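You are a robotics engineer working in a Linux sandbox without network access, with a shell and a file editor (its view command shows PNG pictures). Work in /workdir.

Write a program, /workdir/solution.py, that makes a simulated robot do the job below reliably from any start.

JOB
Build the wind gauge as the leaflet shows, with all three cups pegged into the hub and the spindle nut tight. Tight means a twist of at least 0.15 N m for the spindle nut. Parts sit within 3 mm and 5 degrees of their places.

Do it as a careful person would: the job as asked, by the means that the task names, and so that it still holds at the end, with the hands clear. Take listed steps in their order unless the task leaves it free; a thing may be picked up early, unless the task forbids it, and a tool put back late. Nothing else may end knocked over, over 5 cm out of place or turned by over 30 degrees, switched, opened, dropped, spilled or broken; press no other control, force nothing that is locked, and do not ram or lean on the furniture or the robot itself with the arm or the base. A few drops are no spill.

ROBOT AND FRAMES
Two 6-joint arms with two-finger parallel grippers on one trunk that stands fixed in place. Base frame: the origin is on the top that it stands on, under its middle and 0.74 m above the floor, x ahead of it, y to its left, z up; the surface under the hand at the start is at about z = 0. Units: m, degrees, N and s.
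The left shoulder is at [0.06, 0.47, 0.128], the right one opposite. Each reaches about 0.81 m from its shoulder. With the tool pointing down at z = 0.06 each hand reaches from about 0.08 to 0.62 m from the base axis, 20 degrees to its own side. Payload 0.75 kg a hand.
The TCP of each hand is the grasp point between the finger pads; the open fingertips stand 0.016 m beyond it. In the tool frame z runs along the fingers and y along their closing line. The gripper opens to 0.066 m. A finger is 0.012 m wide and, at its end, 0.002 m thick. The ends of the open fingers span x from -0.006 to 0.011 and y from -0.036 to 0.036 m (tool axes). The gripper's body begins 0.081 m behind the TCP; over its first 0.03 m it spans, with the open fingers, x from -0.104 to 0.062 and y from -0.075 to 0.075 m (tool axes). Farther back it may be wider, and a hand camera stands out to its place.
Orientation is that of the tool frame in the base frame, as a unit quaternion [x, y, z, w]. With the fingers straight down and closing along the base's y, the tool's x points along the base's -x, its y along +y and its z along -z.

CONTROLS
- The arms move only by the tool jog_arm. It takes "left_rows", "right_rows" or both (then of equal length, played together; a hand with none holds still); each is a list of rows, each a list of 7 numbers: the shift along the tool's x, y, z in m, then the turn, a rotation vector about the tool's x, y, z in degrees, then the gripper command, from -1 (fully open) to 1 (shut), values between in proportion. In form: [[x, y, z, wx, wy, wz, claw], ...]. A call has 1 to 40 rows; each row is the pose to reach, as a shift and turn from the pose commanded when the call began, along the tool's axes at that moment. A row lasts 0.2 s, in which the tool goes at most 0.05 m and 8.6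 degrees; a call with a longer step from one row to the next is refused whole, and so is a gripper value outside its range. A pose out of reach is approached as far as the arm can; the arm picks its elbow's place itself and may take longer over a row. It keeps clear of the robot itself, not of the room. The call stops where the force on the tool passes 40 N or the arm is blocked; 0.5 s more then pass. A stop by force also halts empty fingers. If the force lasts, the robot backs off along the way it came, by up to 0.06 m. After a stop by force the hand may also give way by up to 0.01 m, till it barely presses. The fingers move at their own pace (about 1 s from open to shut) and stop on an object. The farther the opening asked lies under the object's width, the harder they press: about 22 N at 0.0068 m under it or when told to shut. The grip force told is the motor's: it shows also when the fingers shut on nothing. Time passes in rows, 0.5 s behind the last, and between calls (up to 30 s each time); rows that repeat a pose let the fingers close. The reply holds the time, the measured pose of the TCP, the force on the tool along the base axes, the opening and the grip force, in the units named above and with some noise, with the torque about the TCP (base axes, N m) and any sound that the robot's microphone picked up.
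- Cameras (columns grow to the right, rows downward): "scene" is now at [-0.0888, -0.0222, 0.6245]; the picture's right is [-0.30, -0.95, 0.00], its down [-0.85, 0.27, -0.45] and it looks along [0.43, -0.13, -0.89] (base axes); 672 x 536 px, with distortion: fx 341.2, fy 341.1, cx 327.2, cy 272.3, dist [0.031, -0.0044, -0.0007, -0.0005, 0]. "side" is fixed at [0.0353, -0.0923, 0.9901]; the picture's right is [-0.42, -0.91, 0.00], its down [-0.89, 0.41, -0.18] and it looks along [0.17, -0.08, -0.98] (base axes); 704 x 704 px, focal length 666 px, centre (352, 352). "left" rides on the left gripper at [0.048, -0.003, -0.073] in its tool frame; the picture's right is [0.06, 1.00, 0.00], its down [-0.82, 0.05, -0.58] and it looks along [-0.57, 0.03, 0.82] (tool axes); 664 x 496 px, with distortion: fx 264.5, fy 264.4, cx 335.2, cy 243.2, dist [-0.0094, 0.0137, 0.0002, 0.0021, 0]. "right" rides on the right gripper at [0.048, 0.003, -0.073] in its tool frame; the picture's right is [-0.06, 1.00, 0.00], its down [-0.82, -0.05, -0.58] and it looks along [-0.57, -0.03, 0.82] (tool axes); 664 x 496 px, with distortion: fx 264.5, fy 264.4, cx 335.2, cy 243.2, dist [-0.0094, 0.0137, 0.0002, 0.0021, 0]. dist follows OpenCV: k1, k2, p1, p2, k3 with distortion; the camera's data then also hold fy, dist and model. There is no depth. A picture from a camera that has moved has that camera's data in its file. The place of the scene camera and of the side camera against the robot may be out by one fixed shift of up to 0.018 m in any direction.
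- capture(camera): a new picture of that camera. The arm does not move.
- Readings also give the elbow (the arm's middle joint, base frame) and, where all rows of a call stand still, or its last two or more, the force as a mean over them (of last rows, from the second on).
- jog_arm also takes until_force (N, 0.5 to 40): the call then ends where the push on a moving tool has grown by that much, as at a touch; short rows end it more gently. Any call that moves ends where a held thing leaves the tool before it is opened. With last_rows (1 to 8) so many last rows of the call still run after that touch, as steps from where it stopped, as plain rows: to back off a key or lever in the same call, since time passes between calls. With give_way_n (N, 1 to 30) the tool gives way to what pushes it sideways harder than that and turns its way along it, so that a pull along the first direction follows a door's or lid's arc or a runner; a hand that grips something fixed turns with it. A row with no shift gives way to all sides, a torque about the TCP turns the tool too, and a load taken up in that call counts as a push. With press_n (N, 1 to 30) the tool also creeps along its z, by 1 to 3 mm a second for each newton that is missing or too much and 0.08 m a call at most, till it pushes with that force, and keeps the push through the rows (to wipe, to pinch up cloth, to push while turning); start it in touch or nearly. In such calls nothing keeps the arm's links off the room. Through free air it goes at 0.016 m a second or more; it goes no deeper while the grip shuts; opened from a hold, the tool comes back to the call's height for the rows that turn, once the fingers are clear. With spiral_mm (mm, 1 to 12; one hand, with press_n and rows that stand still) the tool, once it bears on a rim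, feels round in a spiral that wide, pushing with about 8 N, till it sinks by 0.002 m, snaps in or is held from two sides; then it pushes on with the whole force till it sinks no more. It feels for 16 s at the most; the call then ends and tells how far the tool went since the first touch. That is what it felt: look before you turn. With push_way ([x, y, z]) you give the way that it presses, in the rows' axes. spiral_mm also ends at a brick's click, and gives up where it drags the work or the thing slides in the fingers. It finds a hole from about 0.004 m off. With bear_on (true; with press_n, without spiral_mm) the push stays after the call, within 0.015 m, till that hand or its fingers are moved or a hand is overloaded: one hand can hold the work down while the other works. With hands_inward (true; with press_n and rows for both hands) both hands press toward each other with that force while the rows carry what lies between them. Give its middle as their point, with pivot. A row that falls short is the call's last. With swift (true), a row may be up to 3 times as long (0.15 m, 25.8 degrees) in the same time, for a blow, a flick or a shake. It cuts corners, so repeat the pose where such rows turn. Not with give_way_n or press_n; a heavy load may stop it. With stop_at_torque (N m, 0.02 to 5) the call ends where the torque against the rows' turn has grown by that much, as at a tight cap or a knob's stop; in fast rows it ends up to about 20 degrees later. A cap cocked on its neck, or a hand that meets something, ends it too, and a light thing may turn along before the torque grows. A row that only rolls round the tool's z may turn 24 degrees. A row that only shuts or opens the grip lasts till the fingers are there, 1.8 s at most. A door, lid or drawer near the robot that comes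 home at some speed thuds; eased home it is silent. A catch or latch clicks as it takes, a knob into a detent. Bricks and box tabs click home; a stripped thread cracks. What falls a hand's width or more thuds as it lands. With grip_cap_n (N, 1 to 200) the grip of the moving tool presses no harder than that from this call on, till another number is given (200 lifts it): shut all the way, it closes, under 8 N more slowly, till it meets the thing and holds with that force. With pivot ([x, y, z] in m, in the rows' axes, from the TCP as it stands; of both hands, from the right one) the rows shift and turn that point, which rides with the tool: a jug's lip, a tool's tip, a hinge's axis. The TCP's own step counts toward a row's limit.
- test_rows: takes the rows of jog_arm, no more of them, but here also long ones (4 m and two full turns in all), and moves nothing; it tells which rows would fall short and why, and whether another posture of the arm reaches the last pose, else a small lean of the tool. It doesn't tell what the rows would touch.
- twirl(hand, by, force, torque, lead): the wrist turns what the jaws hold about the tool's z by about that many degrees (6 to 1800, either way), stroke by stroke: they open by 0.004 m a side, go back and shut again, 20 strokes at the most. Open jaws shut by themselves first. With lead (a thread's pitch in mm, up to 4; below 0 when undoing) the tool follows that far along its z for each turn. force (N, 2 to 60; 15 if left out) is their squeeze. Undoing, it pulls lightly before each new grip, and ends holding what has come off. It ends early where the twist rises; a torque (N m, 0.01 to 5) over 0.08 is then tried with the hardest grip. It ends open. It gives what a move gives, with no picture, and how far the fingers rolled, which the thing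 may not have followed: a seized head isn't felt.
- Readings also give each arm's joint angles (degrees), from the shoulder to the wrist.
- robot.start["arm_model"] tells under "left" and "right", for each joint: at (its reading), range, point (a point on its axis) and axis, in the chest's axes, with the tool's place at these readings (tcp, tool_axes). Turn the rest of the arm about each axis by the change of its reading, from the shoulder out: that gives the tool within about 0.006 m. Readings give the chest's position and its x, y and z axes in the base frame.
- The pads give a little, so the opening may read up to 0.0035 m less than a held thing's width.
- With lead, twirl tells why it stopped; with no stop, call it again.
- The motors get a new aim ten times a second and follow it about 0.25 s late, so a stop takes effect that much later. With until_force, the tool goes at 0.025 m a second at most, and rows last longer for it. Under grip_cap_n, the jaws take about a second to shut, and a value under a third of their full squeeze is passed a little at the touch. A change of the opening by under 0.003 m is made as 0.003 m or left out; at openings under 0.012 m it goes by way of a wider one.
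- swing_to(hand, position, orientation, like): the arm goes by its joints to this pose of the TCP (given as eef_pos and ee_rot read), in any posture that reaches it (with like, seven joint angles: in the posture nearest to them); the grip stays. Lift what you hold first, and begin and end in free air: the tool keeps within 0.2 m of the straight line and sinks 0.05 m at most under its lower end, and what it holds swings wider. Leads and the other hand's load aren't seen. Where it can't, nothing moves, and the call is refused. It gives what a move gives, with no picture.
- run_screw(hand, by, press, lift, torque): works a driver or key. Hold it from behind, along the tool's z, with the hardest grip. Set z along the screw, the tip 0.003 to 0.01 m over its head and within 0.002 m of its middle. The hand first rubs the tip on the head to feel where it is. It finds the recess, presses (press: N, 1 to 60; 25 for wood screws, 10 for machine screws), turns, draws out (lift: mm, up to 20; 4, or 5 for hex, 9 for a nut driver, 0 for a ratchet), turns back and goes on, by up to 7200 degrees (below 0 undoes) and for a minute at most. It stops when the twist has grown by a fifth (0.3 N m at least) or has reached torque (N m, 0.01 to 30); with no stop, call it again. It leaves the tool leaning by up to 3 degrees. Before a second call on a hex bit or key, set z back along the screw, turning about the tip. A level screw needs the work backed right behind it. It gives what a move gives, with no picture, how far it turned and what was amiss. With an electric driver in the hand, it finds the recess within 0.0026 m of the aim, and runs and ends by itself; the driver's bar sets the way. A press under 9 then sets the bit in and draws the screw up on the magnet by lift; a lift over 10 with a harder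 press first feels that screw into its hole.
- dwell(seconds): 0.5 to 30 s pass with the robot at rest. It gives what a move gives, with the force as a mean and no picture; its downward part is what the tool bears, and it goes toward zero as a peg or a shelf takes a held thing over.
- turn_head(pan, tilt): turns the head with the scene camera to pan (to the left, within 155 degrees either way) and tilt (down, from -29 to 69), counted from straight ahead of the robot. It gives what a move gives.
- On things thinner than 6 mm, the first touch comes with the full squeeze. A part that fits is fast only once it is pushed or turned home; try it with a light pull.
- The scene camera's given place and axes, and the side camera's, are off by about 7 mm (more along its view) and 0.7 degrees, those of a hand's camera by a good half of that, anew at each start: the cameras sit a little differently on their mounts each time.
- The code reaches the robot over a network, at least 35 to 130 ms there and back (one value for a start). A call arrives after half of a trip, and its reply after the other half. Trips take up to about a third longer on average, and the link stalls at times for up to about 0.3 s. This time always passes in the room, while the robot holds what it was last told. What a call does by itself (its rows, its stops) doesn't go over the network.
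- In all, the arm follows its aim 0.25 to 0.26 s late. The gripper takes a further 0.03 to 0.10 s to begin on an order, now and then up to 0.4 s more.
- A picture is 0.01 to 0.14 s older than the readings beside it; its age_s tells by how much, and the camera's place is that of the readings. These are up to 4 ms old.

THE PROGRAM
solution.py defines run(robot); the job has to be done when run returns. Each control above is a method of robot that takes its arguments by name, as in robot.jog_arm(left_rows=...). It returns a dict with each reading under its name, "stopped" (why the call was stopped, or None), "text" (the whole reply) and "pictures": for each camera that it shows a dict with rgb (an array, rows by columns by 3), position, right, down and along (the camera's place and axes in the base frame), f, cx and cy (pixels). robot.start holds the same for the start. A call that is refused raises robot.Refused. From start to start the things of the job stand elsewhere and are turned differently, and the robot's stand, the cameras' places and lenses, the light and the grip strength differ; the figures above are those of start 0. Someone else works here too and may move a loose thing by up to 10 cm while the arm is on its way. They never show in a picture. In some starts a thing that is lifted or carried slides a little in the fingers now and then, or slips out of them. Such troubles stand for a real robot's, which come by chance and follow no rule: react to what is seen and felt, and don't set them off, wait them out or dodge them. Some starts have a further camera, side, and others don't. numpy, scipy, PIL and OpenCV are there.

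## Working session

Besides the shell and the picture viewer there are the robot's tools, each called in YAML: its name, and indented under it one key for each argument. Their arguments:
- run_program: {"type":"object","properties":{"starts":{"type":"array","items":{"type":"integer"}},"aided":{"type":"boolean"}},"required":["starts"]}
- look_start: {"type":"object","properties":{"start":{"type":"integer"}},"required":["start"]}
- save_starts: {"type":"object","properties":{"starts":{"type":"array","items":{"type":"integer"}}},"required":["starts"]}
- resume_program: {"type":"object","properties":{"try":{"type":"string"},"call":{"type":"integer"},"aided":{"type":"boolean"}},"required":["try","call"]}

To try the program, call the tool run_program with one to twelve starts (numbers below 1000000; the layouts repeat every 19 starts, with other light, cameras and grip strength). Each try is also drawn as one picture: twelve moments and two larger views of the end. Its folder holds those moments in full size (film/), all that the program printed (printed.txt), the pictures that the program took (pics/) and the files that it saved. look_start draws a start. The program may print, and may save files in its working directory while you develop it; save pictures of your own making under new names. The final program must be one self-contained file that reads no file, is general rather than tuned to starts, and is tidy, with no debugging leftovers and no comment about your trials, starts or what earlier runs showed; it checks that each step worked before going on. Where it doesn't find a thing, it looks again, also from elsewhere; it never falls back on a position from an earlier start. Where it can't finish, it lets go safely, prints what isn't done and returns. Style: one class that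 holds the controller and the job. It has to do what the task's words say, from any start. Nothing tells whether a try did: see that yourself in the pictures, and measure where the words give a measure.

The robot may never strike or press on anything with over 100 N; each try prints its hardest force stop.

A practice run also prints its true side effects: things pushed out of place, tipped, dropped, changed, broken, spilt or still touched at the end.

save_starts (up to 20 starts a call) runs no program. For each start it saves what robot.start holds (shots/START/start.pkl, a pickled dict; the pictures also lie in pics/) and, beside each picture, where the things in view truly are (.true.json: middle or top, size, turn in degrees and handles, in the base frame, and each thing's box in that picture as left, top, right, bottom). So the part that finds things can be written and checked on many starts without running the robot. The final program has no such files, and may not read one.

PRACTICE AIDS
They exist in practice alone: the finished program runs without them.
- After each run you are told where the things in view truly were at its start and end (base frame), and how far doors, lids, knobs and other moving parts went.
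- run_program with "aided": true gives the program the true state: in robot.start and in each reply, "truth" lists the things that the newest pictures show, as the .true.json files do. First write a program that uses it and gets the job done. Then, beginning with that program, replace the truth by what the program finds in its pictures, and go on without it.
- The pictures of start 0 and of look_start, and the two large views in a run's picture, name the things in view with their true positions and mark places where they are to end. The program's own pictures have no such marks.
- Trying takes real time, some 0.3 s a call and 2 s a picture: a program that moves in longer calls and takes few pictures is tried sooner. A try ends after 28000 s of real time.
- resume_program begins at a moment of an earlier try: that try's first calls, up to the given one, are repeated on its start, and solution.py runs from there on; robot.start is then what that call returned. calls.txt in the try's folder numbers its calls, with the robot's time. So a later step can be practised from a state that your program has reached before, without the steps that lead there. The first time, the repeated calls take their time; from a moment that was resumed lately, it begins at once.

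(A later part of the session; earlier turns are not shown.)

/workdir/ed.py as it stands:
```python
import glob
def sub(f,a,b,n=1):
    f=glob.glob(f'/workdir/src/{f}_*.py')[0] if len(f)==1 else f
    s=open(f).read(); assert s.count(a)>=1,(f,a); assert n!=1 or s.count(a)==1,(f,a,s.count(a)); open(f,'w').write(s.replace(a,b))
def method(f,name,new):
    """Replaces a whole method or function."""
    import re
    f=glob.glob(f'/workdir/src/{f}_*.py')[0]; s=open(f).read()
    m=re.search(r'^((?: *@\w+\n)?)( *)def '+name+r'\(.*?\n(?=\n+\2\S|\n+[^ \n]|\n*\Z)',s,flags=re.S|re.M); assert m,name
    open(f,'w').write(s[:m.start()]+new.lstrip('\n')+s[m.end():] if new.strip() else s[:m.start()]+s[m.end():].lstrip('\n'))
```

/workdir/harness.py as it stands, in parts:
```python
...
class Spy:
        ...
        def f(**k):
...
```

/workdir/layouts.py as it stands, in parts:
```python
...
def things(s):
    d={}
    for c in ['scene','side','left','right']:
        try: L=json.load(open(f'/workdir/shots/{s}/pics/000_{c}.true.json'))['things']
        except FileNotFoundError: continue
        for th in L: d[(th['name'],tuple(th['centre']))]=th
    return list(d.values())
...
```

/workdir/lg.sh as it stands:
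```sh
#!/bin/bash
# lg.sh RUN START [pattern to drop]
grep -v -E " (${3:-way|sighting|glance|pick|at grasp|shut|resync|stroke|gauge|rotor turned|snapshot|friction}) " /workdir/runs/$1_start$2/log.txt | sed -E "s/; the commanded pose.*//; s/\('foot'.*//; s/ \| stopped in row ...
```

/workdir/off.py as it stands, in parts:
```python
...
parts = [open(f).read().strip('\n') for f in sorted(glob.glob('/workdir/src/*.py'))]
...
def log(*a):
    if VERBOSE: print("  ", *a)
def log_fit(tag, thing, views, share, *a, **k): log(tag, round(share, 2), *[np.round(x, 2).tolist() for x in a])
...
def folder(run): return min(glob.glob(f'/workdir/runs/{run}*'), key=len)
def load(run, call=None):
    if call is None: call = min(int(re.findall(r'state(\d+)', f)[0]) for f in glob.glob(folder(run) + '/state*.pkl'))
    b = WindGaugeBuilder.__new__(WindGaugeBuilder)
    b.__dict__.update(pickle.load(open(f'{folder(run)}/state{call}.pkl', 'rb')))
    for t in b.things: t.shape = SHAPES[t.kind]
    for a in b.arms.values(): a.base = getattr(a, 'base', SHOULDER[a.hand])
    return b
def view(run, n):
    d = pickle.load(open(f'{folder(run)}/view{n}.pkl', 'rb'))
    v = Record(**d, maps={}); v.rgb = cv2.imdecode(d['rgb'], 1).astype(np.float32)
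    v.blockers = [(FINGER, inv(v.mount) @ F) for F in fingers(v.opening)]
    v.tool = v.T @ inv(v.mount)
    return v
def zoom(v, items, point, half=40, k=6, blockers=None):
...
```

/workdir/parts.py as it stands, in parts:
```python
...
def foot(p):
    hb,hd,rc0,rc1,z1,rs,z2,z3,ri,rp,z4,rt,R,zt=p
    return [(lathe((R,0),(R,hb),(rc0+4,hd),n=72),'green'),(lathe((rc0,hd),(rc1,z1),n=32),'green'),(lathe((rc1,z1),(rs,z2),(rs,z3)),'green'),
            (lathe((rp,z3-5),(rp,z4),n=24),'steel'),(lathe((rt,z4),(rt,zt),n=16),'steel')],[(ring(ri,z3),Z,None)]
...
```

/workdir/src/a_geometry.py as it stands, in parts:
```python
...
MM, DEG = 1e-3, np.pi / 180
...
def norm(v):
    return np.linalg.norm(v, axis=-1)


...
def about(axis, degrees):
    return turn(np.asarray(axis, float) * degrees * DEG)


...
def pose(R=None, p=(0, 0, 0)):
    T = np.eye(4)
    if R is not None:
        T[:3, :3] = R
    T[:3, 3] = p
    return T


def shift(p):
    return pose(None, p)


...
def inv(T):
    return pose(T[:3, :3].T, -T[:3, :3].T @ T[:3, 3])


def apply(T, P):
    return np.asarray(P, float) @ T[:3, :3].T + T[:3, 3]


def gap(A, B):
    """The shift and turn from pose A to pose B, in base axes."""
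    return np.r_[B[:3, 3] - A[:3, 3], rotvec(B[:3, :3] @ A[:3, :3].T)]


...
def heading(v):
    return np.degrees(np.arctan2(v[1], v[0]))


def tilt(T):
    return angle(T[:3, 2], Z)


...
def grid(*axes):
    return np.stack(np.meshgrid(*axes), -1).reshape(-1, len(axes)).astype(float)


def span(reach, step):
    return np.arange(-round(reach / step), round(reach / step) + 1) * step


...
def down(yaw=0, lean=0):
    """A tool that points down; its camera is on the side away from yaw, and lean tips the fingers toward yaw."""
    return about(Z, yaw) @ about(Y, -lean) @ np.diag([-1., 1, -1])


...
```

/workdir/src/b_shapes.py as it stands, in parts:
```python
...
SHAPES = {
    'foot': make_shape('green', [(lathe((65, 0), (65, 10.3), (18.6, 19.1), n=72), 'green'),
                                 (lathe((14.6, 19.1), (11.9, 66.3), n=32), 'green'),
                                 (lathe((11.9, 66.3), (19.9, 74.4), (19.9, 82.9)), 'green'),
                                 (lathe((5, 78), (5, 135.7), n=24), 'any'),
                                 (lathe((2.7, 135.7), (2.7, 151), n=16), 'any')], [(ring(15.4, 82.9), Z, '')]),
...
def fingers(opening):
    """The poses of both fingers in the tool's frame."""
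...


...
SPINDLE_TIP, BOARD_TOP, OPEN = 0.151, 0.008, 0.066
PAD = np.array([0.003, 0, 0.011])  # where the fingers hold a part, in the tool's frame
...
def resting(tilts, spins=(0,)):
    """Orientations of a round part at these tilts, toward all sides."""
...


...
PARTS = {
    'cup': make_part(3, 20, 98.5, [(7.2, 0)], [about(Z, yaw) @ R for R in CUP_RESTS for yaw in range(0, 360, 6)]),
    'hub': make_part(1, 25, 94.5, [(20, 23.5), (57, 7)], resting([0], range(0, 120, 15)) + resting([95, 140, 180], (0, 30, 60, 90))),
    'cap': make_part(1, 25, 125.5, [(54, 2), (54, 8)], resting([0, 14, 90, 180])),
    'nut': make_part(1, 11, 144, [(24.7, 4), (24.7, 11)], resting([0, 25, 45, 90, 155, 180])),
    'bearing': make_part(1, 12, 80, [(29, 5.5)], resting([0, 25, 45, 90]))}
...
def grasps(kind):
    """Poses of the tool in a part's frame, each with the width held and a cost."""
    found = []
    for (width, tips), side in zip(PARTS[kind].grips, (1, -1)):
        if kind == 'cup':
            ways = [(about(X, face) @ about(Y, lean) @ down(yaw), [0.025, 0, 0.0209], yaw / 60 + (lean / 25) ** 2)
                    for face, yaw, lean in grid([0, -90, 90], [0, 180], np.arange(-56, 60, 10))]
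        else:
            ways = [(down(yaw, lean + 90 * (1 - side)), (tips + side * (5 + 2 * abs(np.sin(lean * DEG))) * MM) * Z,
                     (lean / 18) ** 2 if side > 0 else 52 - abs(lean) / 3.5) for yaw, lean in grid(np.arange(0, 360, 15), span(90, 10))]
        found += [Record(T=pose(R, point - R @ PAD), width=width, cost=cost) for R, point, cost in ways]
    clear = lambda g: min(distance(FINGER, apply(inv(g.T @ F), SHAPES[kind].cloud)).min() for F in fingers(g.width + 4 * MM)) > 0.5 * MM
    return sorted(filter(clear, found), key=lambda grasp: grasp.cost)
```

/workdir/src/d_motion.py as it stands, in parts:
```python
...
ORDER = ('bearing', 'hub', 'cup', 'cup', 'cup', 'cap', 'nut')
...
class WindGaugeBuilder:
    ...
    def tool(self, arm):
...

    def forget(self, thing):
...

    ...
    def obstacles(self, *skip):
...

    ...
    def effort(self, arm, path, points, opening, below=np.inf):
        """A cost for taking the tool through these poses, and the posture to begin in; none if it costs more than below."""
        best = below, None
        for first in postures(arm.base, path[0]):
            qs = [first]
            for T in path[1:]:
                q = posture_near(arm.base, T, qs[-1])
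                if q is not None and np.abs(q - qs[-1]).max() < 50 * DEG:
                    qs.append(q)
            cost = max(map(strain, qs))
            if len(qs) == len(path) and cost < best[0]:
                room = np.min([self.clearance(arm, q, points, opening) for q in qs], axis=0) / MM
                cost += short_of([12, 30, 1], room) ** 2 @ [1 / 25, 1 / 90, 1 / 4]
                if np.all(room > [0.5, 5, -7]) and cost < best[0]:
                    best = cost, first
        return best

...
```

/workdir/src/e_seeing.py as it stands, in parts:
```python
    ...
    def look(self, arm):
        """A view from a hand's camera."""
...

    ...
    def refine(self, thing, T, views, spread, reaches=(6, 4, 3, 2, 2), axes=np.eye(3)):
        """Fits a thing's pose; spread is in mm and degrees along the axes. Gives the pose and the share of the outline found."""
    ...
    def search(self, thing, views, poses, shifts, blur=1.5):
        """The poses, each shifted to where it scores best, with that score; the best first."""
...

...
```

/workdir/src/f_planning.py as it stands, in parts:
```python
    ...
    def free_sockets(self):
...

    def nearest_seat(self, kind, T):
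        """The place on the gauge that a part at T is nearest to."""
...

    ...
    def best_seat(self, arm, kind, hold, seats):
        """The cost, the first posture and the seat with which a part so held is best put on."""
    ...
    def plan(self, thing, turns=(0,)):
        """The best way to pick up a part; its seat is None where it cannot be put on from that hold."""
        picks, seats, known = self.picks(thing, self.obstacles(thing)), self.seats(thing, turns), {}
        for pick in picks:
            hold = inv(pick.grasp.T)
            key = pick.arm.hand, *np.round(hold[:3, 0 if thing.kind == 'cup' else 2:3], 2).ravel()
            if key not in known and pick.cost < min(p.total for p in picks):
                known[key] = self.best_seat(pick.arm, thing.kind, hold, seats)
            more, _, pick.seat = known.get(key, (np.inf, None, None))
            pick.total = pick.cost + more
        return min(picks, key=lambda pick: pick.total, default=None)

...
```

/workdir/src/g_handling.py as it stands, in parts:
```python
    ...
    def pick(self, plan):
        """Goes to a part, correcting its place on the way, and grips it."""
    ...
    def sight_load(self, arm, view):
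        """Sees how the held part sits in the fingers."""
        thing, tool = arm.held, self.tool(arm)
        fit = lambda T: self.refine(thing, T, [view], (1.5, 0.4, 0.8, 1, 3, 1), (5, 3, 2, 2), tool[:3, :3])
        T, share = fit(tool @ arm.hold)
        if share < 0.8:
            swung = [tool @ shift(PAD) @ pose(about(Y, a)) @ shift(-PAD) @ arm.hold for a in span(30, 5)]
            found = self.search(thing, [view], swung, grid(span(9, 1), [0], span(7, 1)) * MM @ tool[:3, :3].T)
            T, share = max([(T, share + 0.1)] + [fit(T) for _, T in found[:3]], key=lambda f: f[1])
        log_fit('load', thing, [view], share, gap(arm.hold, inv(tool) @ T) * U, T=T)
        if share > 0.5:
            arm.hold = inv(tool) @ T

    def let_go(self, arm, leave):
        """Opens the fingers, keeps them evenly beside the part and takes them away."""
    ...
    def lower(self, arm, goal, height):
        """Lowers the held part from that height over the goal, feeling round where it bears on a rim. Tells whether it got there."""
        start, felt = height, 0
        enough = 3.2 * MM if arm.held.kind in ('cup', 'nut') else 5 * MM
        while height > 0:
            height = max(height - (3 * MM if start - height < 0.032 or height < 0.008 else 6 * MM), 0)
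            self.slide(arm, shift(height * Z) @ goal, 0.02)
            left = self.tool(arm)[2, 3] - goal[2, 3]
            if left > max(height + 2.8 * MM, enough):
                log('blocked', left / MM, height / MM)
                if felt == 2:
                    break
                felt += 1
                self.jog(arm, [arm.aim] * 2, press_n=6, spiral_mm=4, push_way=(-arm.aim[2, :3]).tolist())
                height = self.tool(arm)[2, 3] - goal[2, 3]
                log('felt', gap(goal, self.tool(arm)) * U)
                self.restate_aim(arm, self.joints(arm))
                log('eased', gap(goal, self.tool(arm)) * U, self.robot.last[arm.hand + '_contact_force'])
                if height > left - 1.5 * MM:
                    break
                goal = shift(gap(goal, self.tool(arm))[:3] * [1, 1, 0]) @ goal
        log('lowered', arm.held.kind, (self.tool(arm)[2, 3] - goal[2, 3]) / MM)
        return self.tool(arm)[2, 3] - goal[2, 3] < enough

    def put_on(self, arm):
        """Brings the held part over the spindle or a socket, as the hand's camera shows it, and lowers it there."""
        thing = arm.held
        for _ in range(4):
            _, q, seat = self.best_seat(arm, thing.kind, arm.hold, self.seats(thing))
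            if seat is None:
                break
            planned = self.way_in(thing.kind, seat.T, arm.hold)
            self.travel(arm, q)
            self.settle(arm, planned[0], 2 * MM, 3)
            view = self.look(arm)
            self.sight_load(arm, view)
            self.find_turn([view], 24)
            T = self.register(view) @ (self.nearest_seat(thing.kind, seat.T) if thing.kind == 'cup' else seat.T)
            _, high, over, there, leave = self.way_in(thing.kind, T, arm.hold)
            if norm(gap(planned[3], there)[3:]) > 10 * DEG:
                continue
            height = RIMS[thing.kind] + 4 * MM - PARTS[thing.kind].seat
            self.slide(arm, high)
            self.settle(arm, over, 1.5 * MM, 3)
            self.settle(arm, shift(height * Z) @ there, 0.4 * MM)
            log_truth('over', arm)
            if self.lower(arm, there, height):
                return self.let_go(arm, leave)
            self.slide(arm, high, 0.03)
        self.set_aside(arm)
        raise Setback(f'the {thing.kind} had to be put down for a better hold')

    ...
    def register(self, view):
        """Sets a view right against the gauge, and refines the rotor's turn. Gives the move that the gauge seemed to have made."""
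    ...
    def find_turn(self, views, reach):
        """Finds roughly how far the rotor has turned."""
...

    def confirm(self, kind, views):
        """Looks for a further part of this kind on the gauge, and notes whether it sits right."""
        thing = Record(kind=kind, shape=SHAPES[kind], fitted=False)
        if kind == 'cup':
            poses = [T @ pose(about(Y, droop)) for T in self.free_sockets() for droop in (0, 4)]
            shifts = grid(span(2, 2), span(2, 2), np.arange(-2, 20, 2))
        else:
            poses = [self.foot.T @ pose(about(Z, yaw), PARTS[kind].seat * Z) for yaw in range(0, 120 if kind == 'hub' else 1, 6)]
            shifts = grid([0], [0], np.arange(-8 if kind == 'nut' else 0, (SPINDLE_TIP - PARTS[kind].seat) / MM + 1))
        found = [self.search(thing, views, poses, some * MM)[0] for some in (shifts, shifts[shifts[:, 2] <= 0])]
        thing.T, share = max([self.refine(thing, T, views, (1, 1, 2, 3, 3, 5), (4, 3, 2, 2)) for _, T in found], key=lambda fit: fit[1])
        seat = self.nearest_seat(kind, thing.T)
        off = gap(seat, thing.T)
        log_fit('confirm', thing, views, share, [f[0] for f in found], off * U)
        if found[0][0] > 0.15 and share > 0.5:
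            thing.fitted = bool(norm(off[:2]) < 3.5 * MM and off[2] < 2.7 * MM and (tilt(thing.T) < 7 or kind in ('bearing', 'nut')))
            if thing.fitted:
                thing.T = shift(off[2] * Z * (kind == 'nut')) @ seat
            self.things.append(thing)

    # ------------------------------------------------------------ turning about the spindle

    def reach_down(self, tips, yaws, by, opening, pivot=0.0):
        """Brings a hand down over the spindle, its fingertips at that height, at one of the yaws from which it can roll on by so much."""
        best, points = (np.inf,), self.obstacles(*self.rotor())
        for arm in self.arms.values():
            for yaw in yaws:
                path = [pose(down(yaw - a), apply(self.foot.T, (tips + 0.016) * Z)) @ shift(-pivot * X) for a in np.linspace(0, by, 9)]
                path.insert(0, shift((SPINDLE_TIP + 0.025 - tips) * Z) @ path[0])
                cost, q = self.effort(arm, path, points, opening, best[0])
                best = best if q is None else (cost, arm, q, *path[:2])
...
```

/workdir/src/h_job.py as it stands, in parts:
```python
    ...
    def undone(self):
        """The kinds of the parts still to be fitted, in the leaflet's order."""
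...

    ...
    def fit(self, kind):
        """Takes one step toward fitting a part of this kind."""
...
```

View /workdir/v/a.jpg

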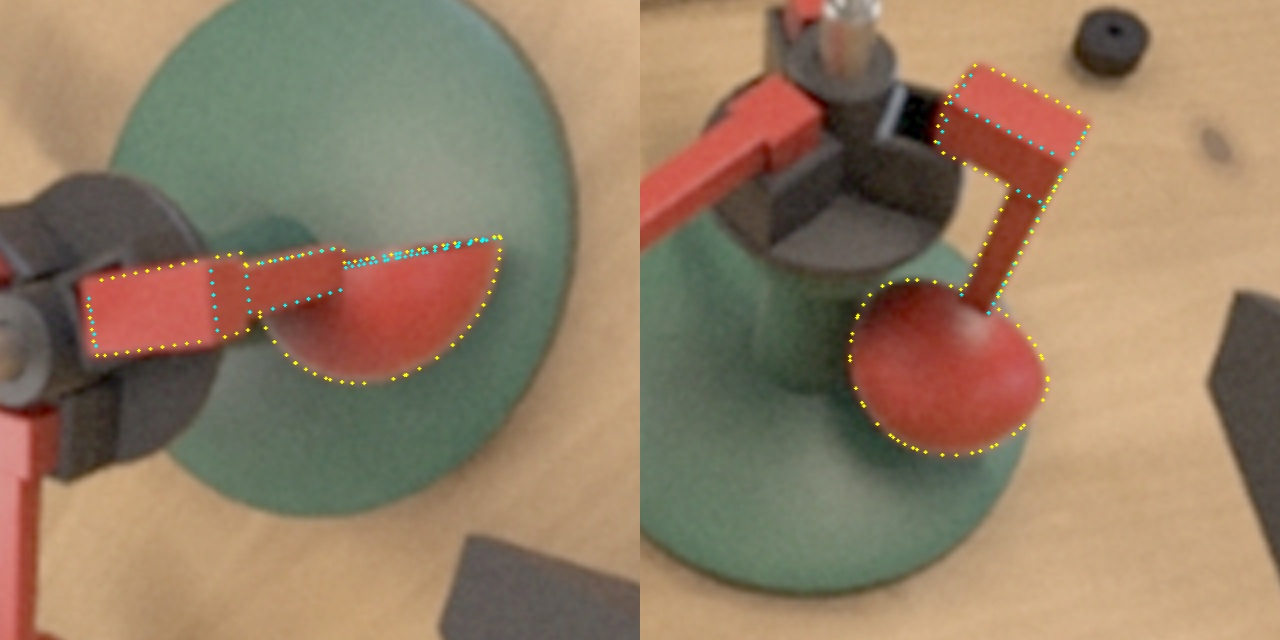

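```bash
cd /workdir && python3 - <<'E'
from ed import *
method('g', 'confirm', '''
    def confirm(self, kind, views):
        """Looks for a further part of this kind on the gauge, straight or askew, and notes whether it sits right."""
        thing = Record(kind=kind, shape=SHAPES[kind], fitted=False)
        if kind == 'cup':
            poses = [T @ pose(about(Y, droop)) for T in self.free_sockets() for droop in (0, 4)]
            askew = [T @ pose(about(Y, droop), [0.006, 0, 0.01]) for T in self.free_sockets() for droop in range(10, 130, 10)]
            shifts = grid(span(2, 2), span(2, 2), np.arange(-2, 20, 2)) * MM
        else:
            seat = self.foot.T @ shift(PARTS[kind].seat * Z)
            poses = [seat @ pose(about(Z, yaw)) for yaw in range(0, 120 if kind == 'hub' else 1, 6)]
            askew = [seat @ pose(R) for R in resting([10], range(0, 120 if kind == 'hub' else 1, 15))]
            shifts = grid([0], [0], np.arange(-8 if kind == 'nut' else 0, (SPINDLE_TIP - PARTS[kind].seat) / MM + 1)) * MM
        found = [self.search(thing, views, poses, some)[0] for some in (shifts, shifts[shifts[:, 2] <= 0])]
        thing.T, share = max([self.refine(thing, T, views, (1, 1, 2, 3, 3, 5), (4, 3, 2, 2)) for _, T in found], key=lambda fit: fit[1])
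        if share < 0.7:
            found.append(self.search(thing, views, askew, shifts)[0])
            T, other = self.refine(thing, found[-1][1], views, (4, 4, 4, 8, 8, 10))
            log('askew', share, other, tilt(T))
            if other > share + 0.15:
                thing.T, share = T, other
        seat = self.nearest_seat(kind, thing.T)
        off = gap(seat, thing.T)
        log_fit('confirm', thing, views, share, [f[0] for f in found], off * U)
        if max(score for score, _ in found) > 0.15 and share > 0.5:
            thing.fitted = bool(norm(off[:2]) < 3.5 * MM and off[2] < 2.7 * MM and (tilt(thing.T) < 7 or kind in ('bearing', 'nut')))
            if thing.fitted:
                thing.T = shift(off[2] * Z * (kind == 'nut')) @ seat
            self.things.append(thing)
''')
E
cat > t63.py <<'E'
from off import *
import off, sys
def test(run, state, n, kind):
    b = load(run, state)
    for t in b.parts(kind, False): b.forget(t)
    ns = sorted(int(re.findall(r'view(\d+)', f)[0]) for f in glob.glob(folder(run) + '/view*.pkl'))
    views = [view(run, k) for k in [k for k in ns if k <= n][-2:]]
    off.VERBOSE = False
    b.find_turn(views, 180)
    for v in views: b.register(v)
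    off.VERBOSE = True
    print(run, n, kind)
    b.confirm(kind, views)
    print('   ->', [(t.fitted, round(tilt(t.T))) for t in b.things if t.kind == kind][-1:])
if __name__ == '__main__':
    for n in (577, 584, 653, 723): test('038_start71365', 515, n, 'cup')
    for n in (435, 442): test('038_start917372', 385, n, 'cap')
E
python3 t63.py
```

```text
038_start71365 577 cup
   askew 0.08741168772577852 0.7102697976205717 93.2936372628197
   confirm 0.71 [0.09, 0.08, 0.31] [-1.98, 2.0, 22.58, -58.67, -72.76, -10.19]
   -> [(False, 93)]
038_start71365 584 cup
   askew 0.06132244399825154 0.7657029638128312 93.96014442410073
   confirm 0.77 [0.05, 0.05, 0.28] [-2.54, 2.36, 22.12, -56.32, -75.41, -9.59]
   -> [(False, 94)]
038_start71365 653 cup
   askew 0.08582953041276828 0.8420516358271228 93.65159761813507
   confirm 0.84 [0.06, 0.06, 0.25] [-2.28, 2.57, 22.64, -58.69, -73.24, -10.94]
   -> [(False, 94)]
038_start71365 723 cup
   askew 0.09337949241797742 0.6643543938205122 93.52733452821084
   confirm 0.66 [0.06, 0.05, 0.27] [-2.68, 0.97, 20.97, -57.88, -73.71, -10.62]
   -> [(False, 94)]
038_start917372 435 cap
   askew 0.4624532356049227 0.4774991510845315 6.452177185454919
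   confirm 0.46 [0.55, 0.51, 0.43] [0.14, 0.35, 1.07, -0.25, -0.95, -0.0]
   -> []
038_start917372 442 cap
   askew 0.4679096096588686 0.49713456727906996 10.639000265074491
   confirm 0.47 [0.51, 0.45, 0.52] [-0.07, 0.15, 2.77, -0.4, -2.27, -0.01]
   -> []
```

```bash
cd /workdir && cat > t64.py <<'E'
from off import *
import off
run = '038_start917372'
b = load(run, 385)
for t in b.parts('cap', False): b.forget(t)
ns = sorted(int(re.findall(r'view(\d+)', f)[0]) for f in glob.glob(folder(run) + '/view*.pkl'))
rows = []
for n in (435, 442):
    views = [view(run, k) for k in [k for k in ns if k <= n][-2:]]
    off.VERBOSE = False
    b.find_turn(views, 180)
    for v in views: b.register(v)
    thing = Record(kind='cap', shape=SHAPES['cap'], fitted=False)
    seat = b.foot.T @ shift(PARTS['cap'].seat * Z)
    res = []
    for R in resting([0, 5, 10, 15]):
        for z in (2, 5):
            T, s = b.refine(thing, shift(z * MM * Z) @ seat @ pose(R), views, (2, 2, 2, 5, 5, 5))
            res.append((s, T))
    res.sort(key=lambda r: -r[0])
    print([(round(s, 2), round(tilt(T)), round(heading(T[:3, 2])), (gap(seat, T)[:3] / MM).round(1).tolist()) for s, T in res[:4]])
    rows.append(np.hstack([zoom(v, [(thing.shape, res[0][1])], apply(seat, thing.shape.middle), 60, 5) for v in views]))
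cv2.imwrite('v/a.jpg', np.vstack(rows))
E
python3 t64.py | sed 's/np.float64//g'
```

```text
[((0.82), 10, 86, [-0.3, -1.0, 6.3]), ((0.82), 10, 86, [-0.3, -0.9, 6.3]), ((0.82), 10, 86, [-0.2, -0.9, 6.3]), ((0.82), 10, 86, [-0.2, -0.9, 6.3])]
[((0.83), 10, 87, [-0.3, -0.1, 6.2]), ((0.83), 10, 86, [-0.3, -0.1, 6.2]), ((0.83), 10, 87, [-0.3, -0.1, 6.1]), ((0.83), 10, 84, [-0.2, -0.0, 6.2])]
```

View /workdir/v/a.jpg

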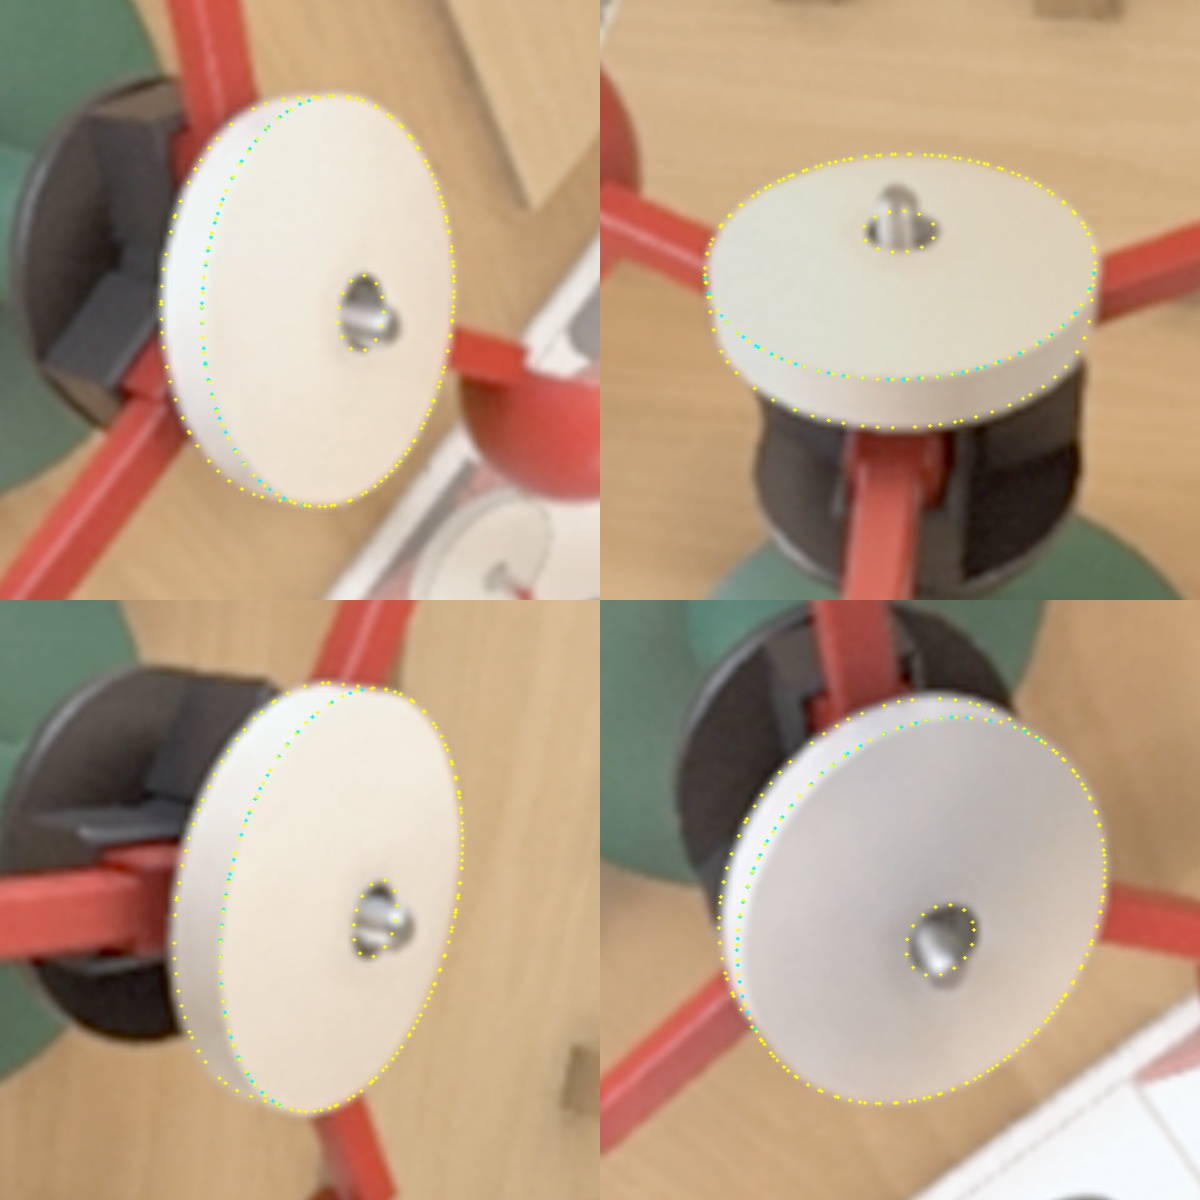

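```bash
cd /workdir && python3 - <<'E'
from ed import *
method('g', 'confirm', '''
    def confirm(self, kind, views):
        """Looks for a further part of this kind on the gauge, straight or askew, and notes whether it sits right."""
        thing = Record(kind=kind, shape=SHAPES[kind], fitted=False)
        if kind == 'cup':
            seats = self.free_sockets()
            straight = [T @ pose(about(Y, droop)) for T in seats for droop in (0, 4)]
            askew = [T @ pose(about(Y, droop), [0.006, 0, 0.01]) for T in seats for droop in range(10, 130, 10)]
            shifts = grid(span(2, 2), span(2, 2), np.arange(-2, 20, 2)) * MM
        else:
            seat, yaws = self.foot.T @ shift(PARTS[kind].seat * Z), range(0, 120 if kind == 'hub' else 1, 6)
            straight, askew = [seat @ pose(about(Z, yaw)) for yaw in yaws], [seat @ pose(R) for R in resting([10], yaws[::2])]
            shifts = grid([0], [0], np.arange(-8 if kind == 'nut' else 0, (SPINDLE_TIP - PARTS[kind].seat) / MM + 1)) * MM
        found = [self.search(thing, views, straight, some)[0] for some in (shifts, shifts[shifts[:, 2] <= 0])]
        fits = [(*self.refine(thing, T, views, (1, 1, 2, 3, 3, 5), (4, 3, 2, 2)), score) for score, T in found]
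        least = max(fit[1] for fit in fits) + 0.15
        if least < 0.9:
            found = self.search(thing, views, askew, shifts)[:8]
            others = [(*self.refine(thing, T, views, (3, 3, 3, 6, 6, 8)), score) for score, T in found]
            log('askew', least - 0.15, [fit[1] for fit in others])
            fits += [fit for fit in others if fit[1] > least]
        thing.T, share, _ = max(fits, key=lambda fit: fit[1])
        seat = self.nearest_seat(kind, thing.T)
        off = gap(seat, thing.T)
        log_fit('confirm', thing, views, share, [f[2] for f in fits], off * U)
        if max(fit[2] for fit in fits) > 0.15 and share > 0.5:
            thing.fitted = bool(norm(off[:2]) < 3.5 * MM and off[2] < 2.7 * MM and (tilt(thing.T) < 7 or kind in ('bearing', 'nut')))
            if thing.fitted:
                thing.T = shift(off[2] * Z * (kind == 'nut')) @ seat
            self.things.append(thing)
''')
E
python3 t63.py | sed 's/np.float64//g' | sed -E 's/([0-9]\.[0-9]{2})[0-9]+/\1/g'
```

```text
038_start71365 577 cup
   askew 0.08 [(0.64), (0.45), (0.18), (0.18), (0.08), (0.12), (0.10), (0.10)]
   confirm 0.65 [0.09, 0.08, 0.31, 0.17] [-1.82, -0.31, 19.91, -57.15, -74.0, -9.89]
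   -> [(False, 93)]
038_start71365 584 cup
   askew 0.06 [(0.75), (0.37), (0.28), (0.19), (0.10), (0.09), (0.07), (0.07)]
   confirm 0.75 [0.05, 0.05, 0.28, 0.2, 0.16] [-2.56, 2.26, 21.89, -56.02, -75.69, -9.35]
   -> [(False, 94)]
038_start71365 653 cup
   askew 0.09 [(0.82), (0.21), (0.31), (0.23), (0.10), (0.13), (0.12), (0.11)]
   confirm 0.82 [0.06, 0.06, 0.25, 0.17] [-2.25, 2.31, 22.16, -58.59, -73.24, -10.99]
   -> [(False, 94)]
038_start71365 723 cup
   askew 0.09 [(0.66), (0.24), (0.30), (0.13), (0.28), (0.12), (0.17), (0.10)]
   confirm 0.66 [0.06, 0.05, 0.27, 0.15, 0.12] [-2.66, 1.07, 21.02, -57.86, -73.82, -10.47]
   -> [(False, 94)]
038_start917372 435 cap
   askew 0.46 [(0.48), (0.49), (0.41), (0.81), (0.43), (0.81), (0.44), (0.81)]
   confirm 0.82 [0.55, 0.51, 0.38, 0.36, 0.35] [-0.3, -1.02, 6.47, -10.04, 0.59, -0.05]
   -> [(False, 10)]
038_start917372 442 cap
   askew 0.46 [(0.49), (0.47), (0.82), (0.83), (0.43), (0.82), (0.41), (0.82)]
   confirm 0.83 [0.51, 0.45, 0.47, 0.44, 0.4, 0.34] [-0.36, -0.11, 6.31, -10.14, 0.51, -0.04]
   -> [(False, 10)]
```

```bash
cd /workdir && cat > t65.py <<'E'
from off import *
import off, sys, time, collections
off.VERBOSE = False
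last = {}
def lf(tag, thing, views, share, *a, **k): last['share'] = share
off.log_fit = lf
res = collections.defaultdict(list)
for d in sorted(glob.glob(f'/workdir/runs/{sys.argv[1]}_start*')):
    run = d.split('/')[-1]
    ns = sorted(int(re.findall(r'view(\d+)', f)[0]) for f in glob.glob(d + '/view*.pkl'))
    for st in sorted(int(re.findall(r'state(\d+)', f)[0]) for f in glob.glob(d + '/state*.pkl'))[1:]:
        b = load(run, st)
        if b.tight: continue
        views = [view(run, k) for k in [k for k in ns if k <= st][-2:]]
        try:
            for v in views: b.register(v)
        except Setback: print('noreg', run, st); continue
        un = b.undone()
        if un:
            n = len(b.things); t0 = time.time()
            b.confirm(un[0], views)
            res['absent ' + un[0]].append((last['share'], time.time() - t0))
            if len(b.things) > n: print('FALSE', run, st, un[0], round(last['share'], 2), b.things[-1].fitted, round(tilt(b.things[-1].T))); b.things.pop()
        kind = ORDER[6 - len(un)]
        b.forget(b.parts(kind, True)[-1]); n = len(b.things); t0 = time.time()
        b.confirm(kind, views)
        res['present ' + kind].append((last['share'], time.time() - t0))
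        if len(b.things) == n or not b.things[-1].fitted: print('MISS', run, st, kind, round(last['share'], 2))
for k, r in sorted(res.items()):
    r = np.array(r); print(k, len(r), (100 * np.percentile(r[:, 0], [0, 10, 50, 90, 100])).round(), 'cpu', r[:, 1].max().round(1))
E
(python3 t65.py 035 > /tmp/a.txt &  python3 t65.py 038 > /tmp/b.txt; wait); cat /tmp/a.txt /tmp/b.txt
```

```text
absent cap 12 [ 9. 11. 13. 16. 18.] cpu 0.9
absent cup 36 [ 0.  0.  3.  7. 13.] cpu 1.4
absent hub 12 [3. 3. 6. 8. 9.] cpu 4.1
absent nut 11 [ 2.  3.  4.  6. 10.] cpu 0.5
present bearing 12 [79. 81. 84. 89. 89.] cpu 0.1
present cap 11 [78. 81. 88. 96. 96.] cpu 0.1
present cup 36 [74. 80. 90. 92. 95.] cpu 1.0
present hub 12 [78. 81. 86. 90. 92.] cpu 0.7
present nut 12 [91. 91. 94. 96. 96.] cpu 0.1
MISS 038_start450535 257 cup 0.91
MISS 038_start834894 450 cap 0.76
absent cap 12 [ 8. 11. 15. 19. 19.] cpu 0.8
absent cup 35 [ 0.  0.  3.  7. 13.] cpu 1.3
absent hub 12 [2. 2. 6. 6. 8.] cpu 3.5
absent nut 12 [3. 3. 5. 7. 9.] cpu 0.5
present bearing 12 [76. 78. 86. 92. 93.] cpu 0.1
present cap 12 [76. 77. 85. 92. 96.] cpu 0.6
present cup 35 [67. 79. 88. 93. 96.] cpu 0.7
present hub 12 [74. 81. 88. 91. 95.] cpu 2.8
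present nut 12 [88. 91. 95. 97. 97.] cpu 0.1
```

```bash
cd /workdir && W=170 ./lg.sh 038 834894 | grep -A32 "plan cap" | cut -c1-140; python3 - <<'E'
import t63
t63.test('038_start834894', 450, 450, 'cap')
E
```

```text
405 plan cap right 0.00 0.80 [ 41.5 -19.4 136.2  -0.   63.2  86.1] [ 0.  0. -1.]
417 load cap at [ 227.2 -319.1   43.6] tilt 0 share 0.90 [-0.7  0.3  0.1  0.2 -0.2 -0. ]
420 load cap at [ 300.7 -117.2  178.3] tilt 0 share 0.92 [-0.   0.   0.1  0.2 -0.  -0.1]
430 over [332.4 -99.4 173.4]
438 blocked 9.33 5.50
439 TEXT jog_arm the right tool went since the first touch: [-0.0005, -0.0008, -0.0054]
439 felt [ 0.6  0.5  4.1  0.  -0.2 -0. ]
440 eased [ 0.7  0.4  4.1  0.  -0.2 -0. ] [0.40 -0.20 0.00]
442 lowered cap 3.77
443 opened [-0.5 -0.   4.9]
444 left [-0.1  0.6 -0.6  0.1  0.   0. ]
450 cup seen 0.62 0.42
450 cup seen 0.75 0.55
450 cup seen 0.74 0.55
450 confirm cap at [335.5 -97.9 132.1] tilt 2 share 0.53 [0.53 0.53] [-0.1 -0.2  0.7  0.5  1.6 -0. ]
450 plan nut right 0.01 0.01 [  78.5   10.2  104.1    0.    65.7 -146.1] [ 0.  0. -1.]
463 load nut at [140.1 -90.5  35.2] tilt 0 share 0.74 [ 0.4  0.1  0.3 -0.   0.6 -0. ]
470 load nut at [363.1 -68.3 177.8] tilt 1 share 0.80 [-0.   0.1  0.2  0.   0.9 -0. ]
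481 over [337.2 -96.  178.5]
485 lowered nut -2.71
486 opened [-0.2  0.1  1.6]
487 left [-0.6 -0.7  1.5  0.  -0.2 -0.1]
494 cup seen 0.60 0.42
494 cup seen 0.64 0.46
494 cup seen 0.60 0.45
494 confirm nut at [335.2 -97.7 150.9] tilt 1 share 0.93 [0.72 0.72] [-0.3 -0.  -0.1 -0.5  0.9  0. ]
572 TEXT jog_arm stopped in row 18 (right hand): the torque grew by the amount asked
581 twist [332.1 -98.9 157. ] [0.14 0.23 0.30]
591 cup seen 0.65 0.43
591 cup seen 0.68 0.46
591 cup seen 0.72 0.50
591 confirm nut at [335.6 -97.7 145.1] tilt 1 share 0.95 [0.77 0.77] [-0.   0.3 -5.9 -1.   1.   0. ]
038_start834894 450 cap
   askew 0.6046500223568622 [np.float64(0.6370481155396911), np.float64(0.36387202213610087), np.float64(0.3860276999396774), np.float64(0.605503828964685), np.float64(0.6272088775693536), np.float64(0.37654958268890004), np.float64(0.5018369789111063), np.float64(0.47588969554728494)]
   confirm 0.6 [0.26, 0.26] [-0.28, -0.5, -0.05, -1.09, 1.54, 0.01]
   -> [(True, 0)]
```

```bash
cd /workdir && sed -e "s/038_start917372/038_start834894/; s/load(run, 385)/load(run, 450)/; s/b.parts('cap', False)/b.parts('cap', True)/; s/(435, 442)/(450, 494)/" t64.py > t66.py && python3 t66.py | sed 's/np.float64//g'
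```

```text
[((0.76), 10, 34, [-0.4, -0.5, 4.7]), ((0.76), 10, 34, [-0.4, -0.5, 4.7]), ((0.76), 10, 33, [-0.3, -0.5, 4.7]), ((0.76), 10, 34, [-0.5, -0.6, 5.1])]
[((0.65), 0, -166, [-0.5, -0.3, 0.3]), ((0.64), 0, -148, [-0.5, -0.3, 0.3]), ((0.64), 1, -165, [-0.8, -0.4, 0.8]), ((0.64), 1, -160, [-0.5, -0.3, 0.3])]
```

View /workdir/v/a.jpg

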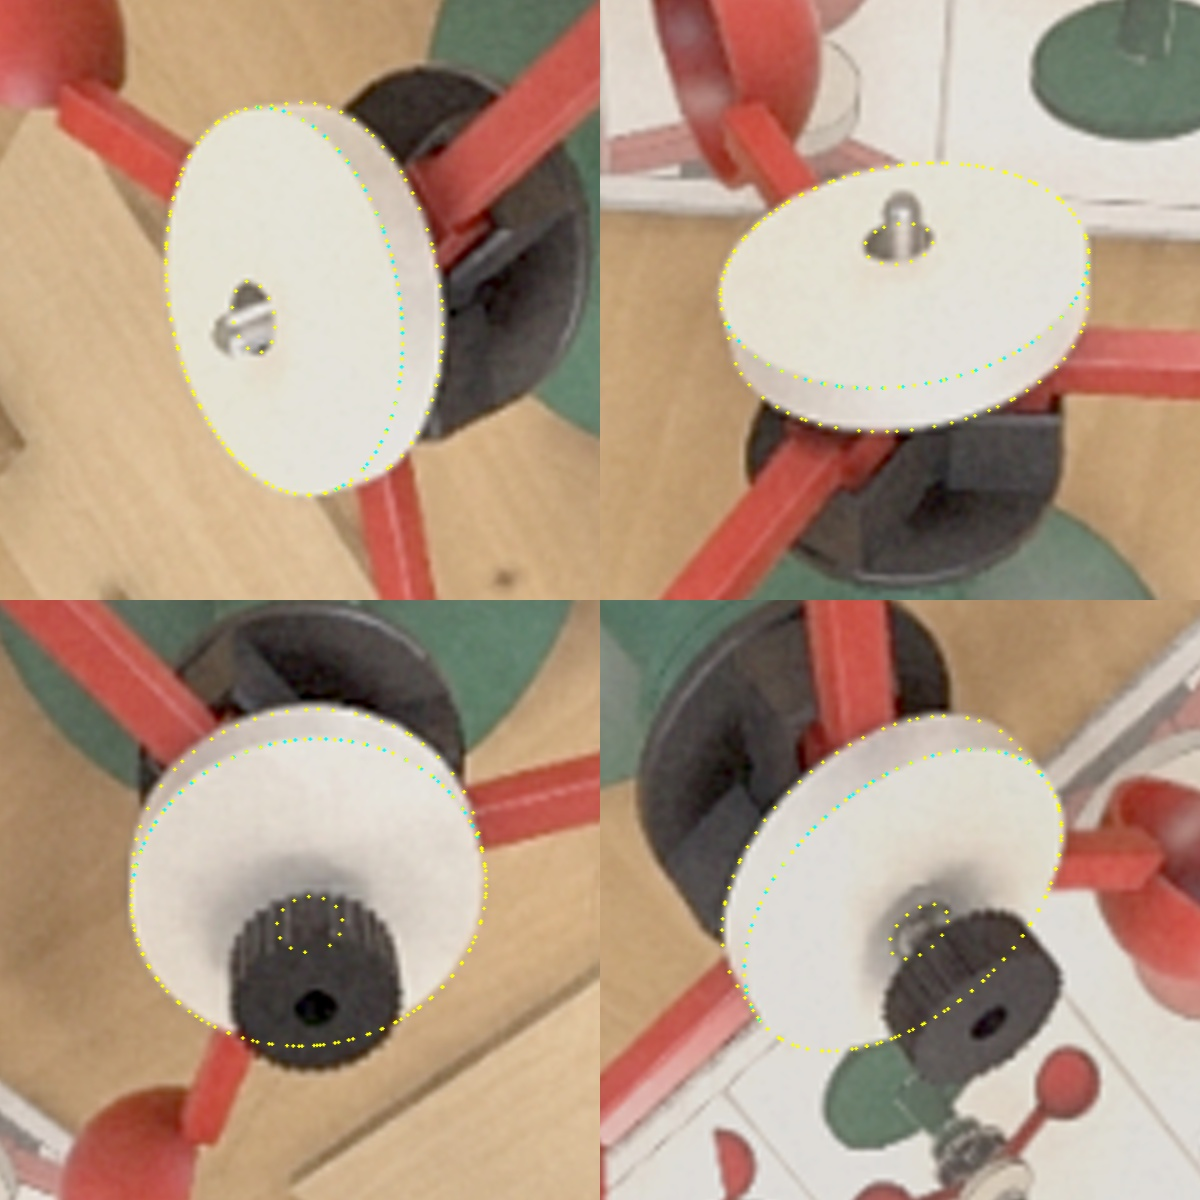

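```bash
cd /workdir && python3 - <<'E'
from ed import *
sub('g', "self.search(thing, views, askew, shifts)[:8]", "self.search(thing, views, askew, shifts)[:12]")
sub('g', "least = max(fit[1] for fit in fits) + 0.15\n        if least < 0.9:", "least = max(fit[1] for fit in fits) + 0.1\n        if least < 0.85:")
sub('g', "log('askew', least - 0.15,", "log('askew', least - 0.1,")
sub('g', """        start, felt = height, 0
        enough = 3.2 * MM if arm.held.kind in ('cup', 'nut') else 5 * MM
""", """        start, felt, enough = height, 0, 3.2 * MM
""")
sub('g', "for a in span(30, 5)]", "for a in span(50, 5)]")
sub('g', """            if self.lower(arm, there, height):
                return self.let_go(arm, leave)
""", """            if self.lower(arm, there, height) and (thing.kind != 'cup' or self.stays_level(arm)):
                return self.let_go(arm, leave)
""")
sub('g', """    def put_on(self, arm):""", '''    def stays_level(self, arm):
        """Tells whether the held cup is level; one whose peg has missed the socket swivels in the fingers."""
        self.sight_load(arm, self.look(arm))
        return tilt(self.tool(arm) @ arm.hold) < 15

    def put_on(self, arm):''')
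sub('b', """            ways = [(about(X, face) @ about(Y, lean) @ down(yaw), [0.025, 0, 0.0209], yaw / 60 + (lean / 25) ** 2)
                    for face, yaw, lean in grid([0, -90, 90], [0, 180], np.arange(-56, 60, 10))]""",
"""            ways = [(about(X, face) @ about(Y, lean) @ down(yaw), [x * MM, 0, 0.0209], yaw / 60 + (lean / 25) ** 2 + 6 * (x != 25))
                    for face, yaw, lean, x in grid([0, -90, 90], [0, 180], np.arange(-56, 60, 10), [25, 15, 37])]""")
sub('d', "if np.all(room > [0.5, 5, -7]) and cost < best[0]:", "if np.all(room > [0.5 - min(self.setbacks, 2), 5, -7]) and cost < best[0]:")
E
python3 - <<'E' | sed 's/np.float64//g' | sed -E 's/([0-9]\.[0-9]{2})[0-9]+/\1/g'
import t63, time
from off import *
t63.test('038_start834894', 450, 450, 'cap')
for n in (435, 442): t63.test('038_start917372', 385, n, 'cap')
for st in (183, 220, 515):
    b = load('038_start71365', st)
    for thing in b.parts('cup', False):
        t0 = time.time(); p = b.plan(thing, span(150, 15))
        print(st, thing.T[:3, 3].round(2), round(time.time() - t0, 1), p and (p.arm.hand, p.cost, p.total, apply(p.grasp.T, PAD) / MM))
E
```

```text
038_start834894 450 cap
   askew 0.60 [(0.63), (0.36), (0.38), (0.60), (0.62), (0.37), (0.50), (0.47), (0.61), (0.56), (0.63), (0.72)]
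   confirm 0.72 [0.26, 0.26, 0.07] [-0.98, -0.8, 5.06, -5.87, 8.34, 0.08]
   -> [(False, 10)]
038_start917372 435 cap
   askew 0.46 [(0.48), (0.49), (0.41), (0.81), (0.43), (0.81), (0.44), (0.81), (0.36), (0.45), (0.37), (0.37)]
   confirm 0.82 [0.55, 0.51, 0.38, 0.36, 0.35] [-0.3, -1.02, 6.47, -10.04, 0.59, -0.05]
   -> [(False, 10)]
038_start917372 442 cap
   askew 0.46 [(0.49), (0.47), (0.82), (0.83), (0.43), (0.82), (0.41), (0.82), (0.40), (0.45), (0.38), (0.45)]
   confirm 0.83 [0.51, 0.45, 0.47, 0.44, 0.4, 0.34] [-0.36, -0.11, 6.31, -10.14, 0.51, -0.04]
   -> [(False, 10)]
183 [0.1 0.  0. ] 0.9 ('right', (4.20), (5.48), array([25. ,  0. , 20.9]))
183 [0.3 0.2 0. ] 0.4 ('left', (0.98), (3.40), array([25. ,  0. , 20.9]))
183 [0.4 0.2 0. ] 2.5 ('left', (11.65), (12.98), array([37. ,  0. , 20.9]))
220 [0.3 0.2 0. ] 0.4 ('left', (0.98), (3.70), array([25. ,  0. , 20.9]))
220 [0.4 0.2 0. ] 2.8 ('left', (11.65), (15.79), array([37. ,  0. , 20.9]))
515 [0.3 0.2 0. ] 0.3 ('left', (0.45), (5.26), array([25. ,  0. , 20.9]))
```

```bash
cd /workdir && python3 - <<'E'
from ed import *
sub('f', "key = pick.arm.hand, *np.round(hold[:3, 0 if thing.kind == 'cup' else 2:3], 2).ravel()", "key = pick.arm.hand, *np.round(hold[:3, 2:], 4).ravel()")
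E
python3 - <<'E' | sed 's/np.float64//g' | sed -E 's/([0-9]\.[0-9]{2})[0-9]+/\1/g'
import time
from off import *
b = load('038_start71365', 220)
thing = [t for t in b.parts('cup', False) if tilt(t.T) > 45][0]
picks = b.picks(thing, b.obstacles(thing)); seats = b.seats(thing, span(150, 15))
for p in picks[:8]: print(p.arm.hand, p.cost, apply(p.grasp.T, PAD)[0] / MM, p.grasp.T[:3, 2], b.best_seat(p.arm, 'cup', inv(p.grasp.T), seats)[0])
for st in (96, 137, 183, 946, 996):
    b = load('038_start71365', st)
    for thing in b.parts(b.undone()[0], False):
        t0 = time.time(); p = b.plan(thing, span(150, 15))
        print(st, thing.kind, round(time.time() - t0, 1), p and (p.arm.hand, p.cost, p.total))
E
```

```text
left 8.21 15.0 [ 0.1 -1.  -0. ] inf
left 8.38 15.0 [-0.1 -1.  -0. ] inf
left 9.30 15.0 [-0.2 -1.  -0. ] 9.56
left 10.97 15.0 [-0.4 -0.9 -0. ] 8.14
left 11.14 37.0 [ 0.1 -1.  -0. ] 5.74
left 11.19 37.0 [-0.1 -1.  -0. ] 4.90
left 11.43 15.0 [-0.1 -1.  -0. ] inf
left 11.65 37.0 [ 0.3 -1.  -0. ] 4.14
96 bearing 2.4 ('right', (2.32), (4.74))
137 hub 1.2 ('right', (4.05e-09), (4.05e-09))
183 cup 0.9 ('right', (4.20), (5.48))
183 cup 0.4 ('left', (0.98), (3.40))
183 cup 3.4 ('left', (11.65), (12.98))
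946 cap 1.6 ('right', (4.18e-07), (0.58))
996 nut 2.2 ('right', (1.17), (1.20))
```

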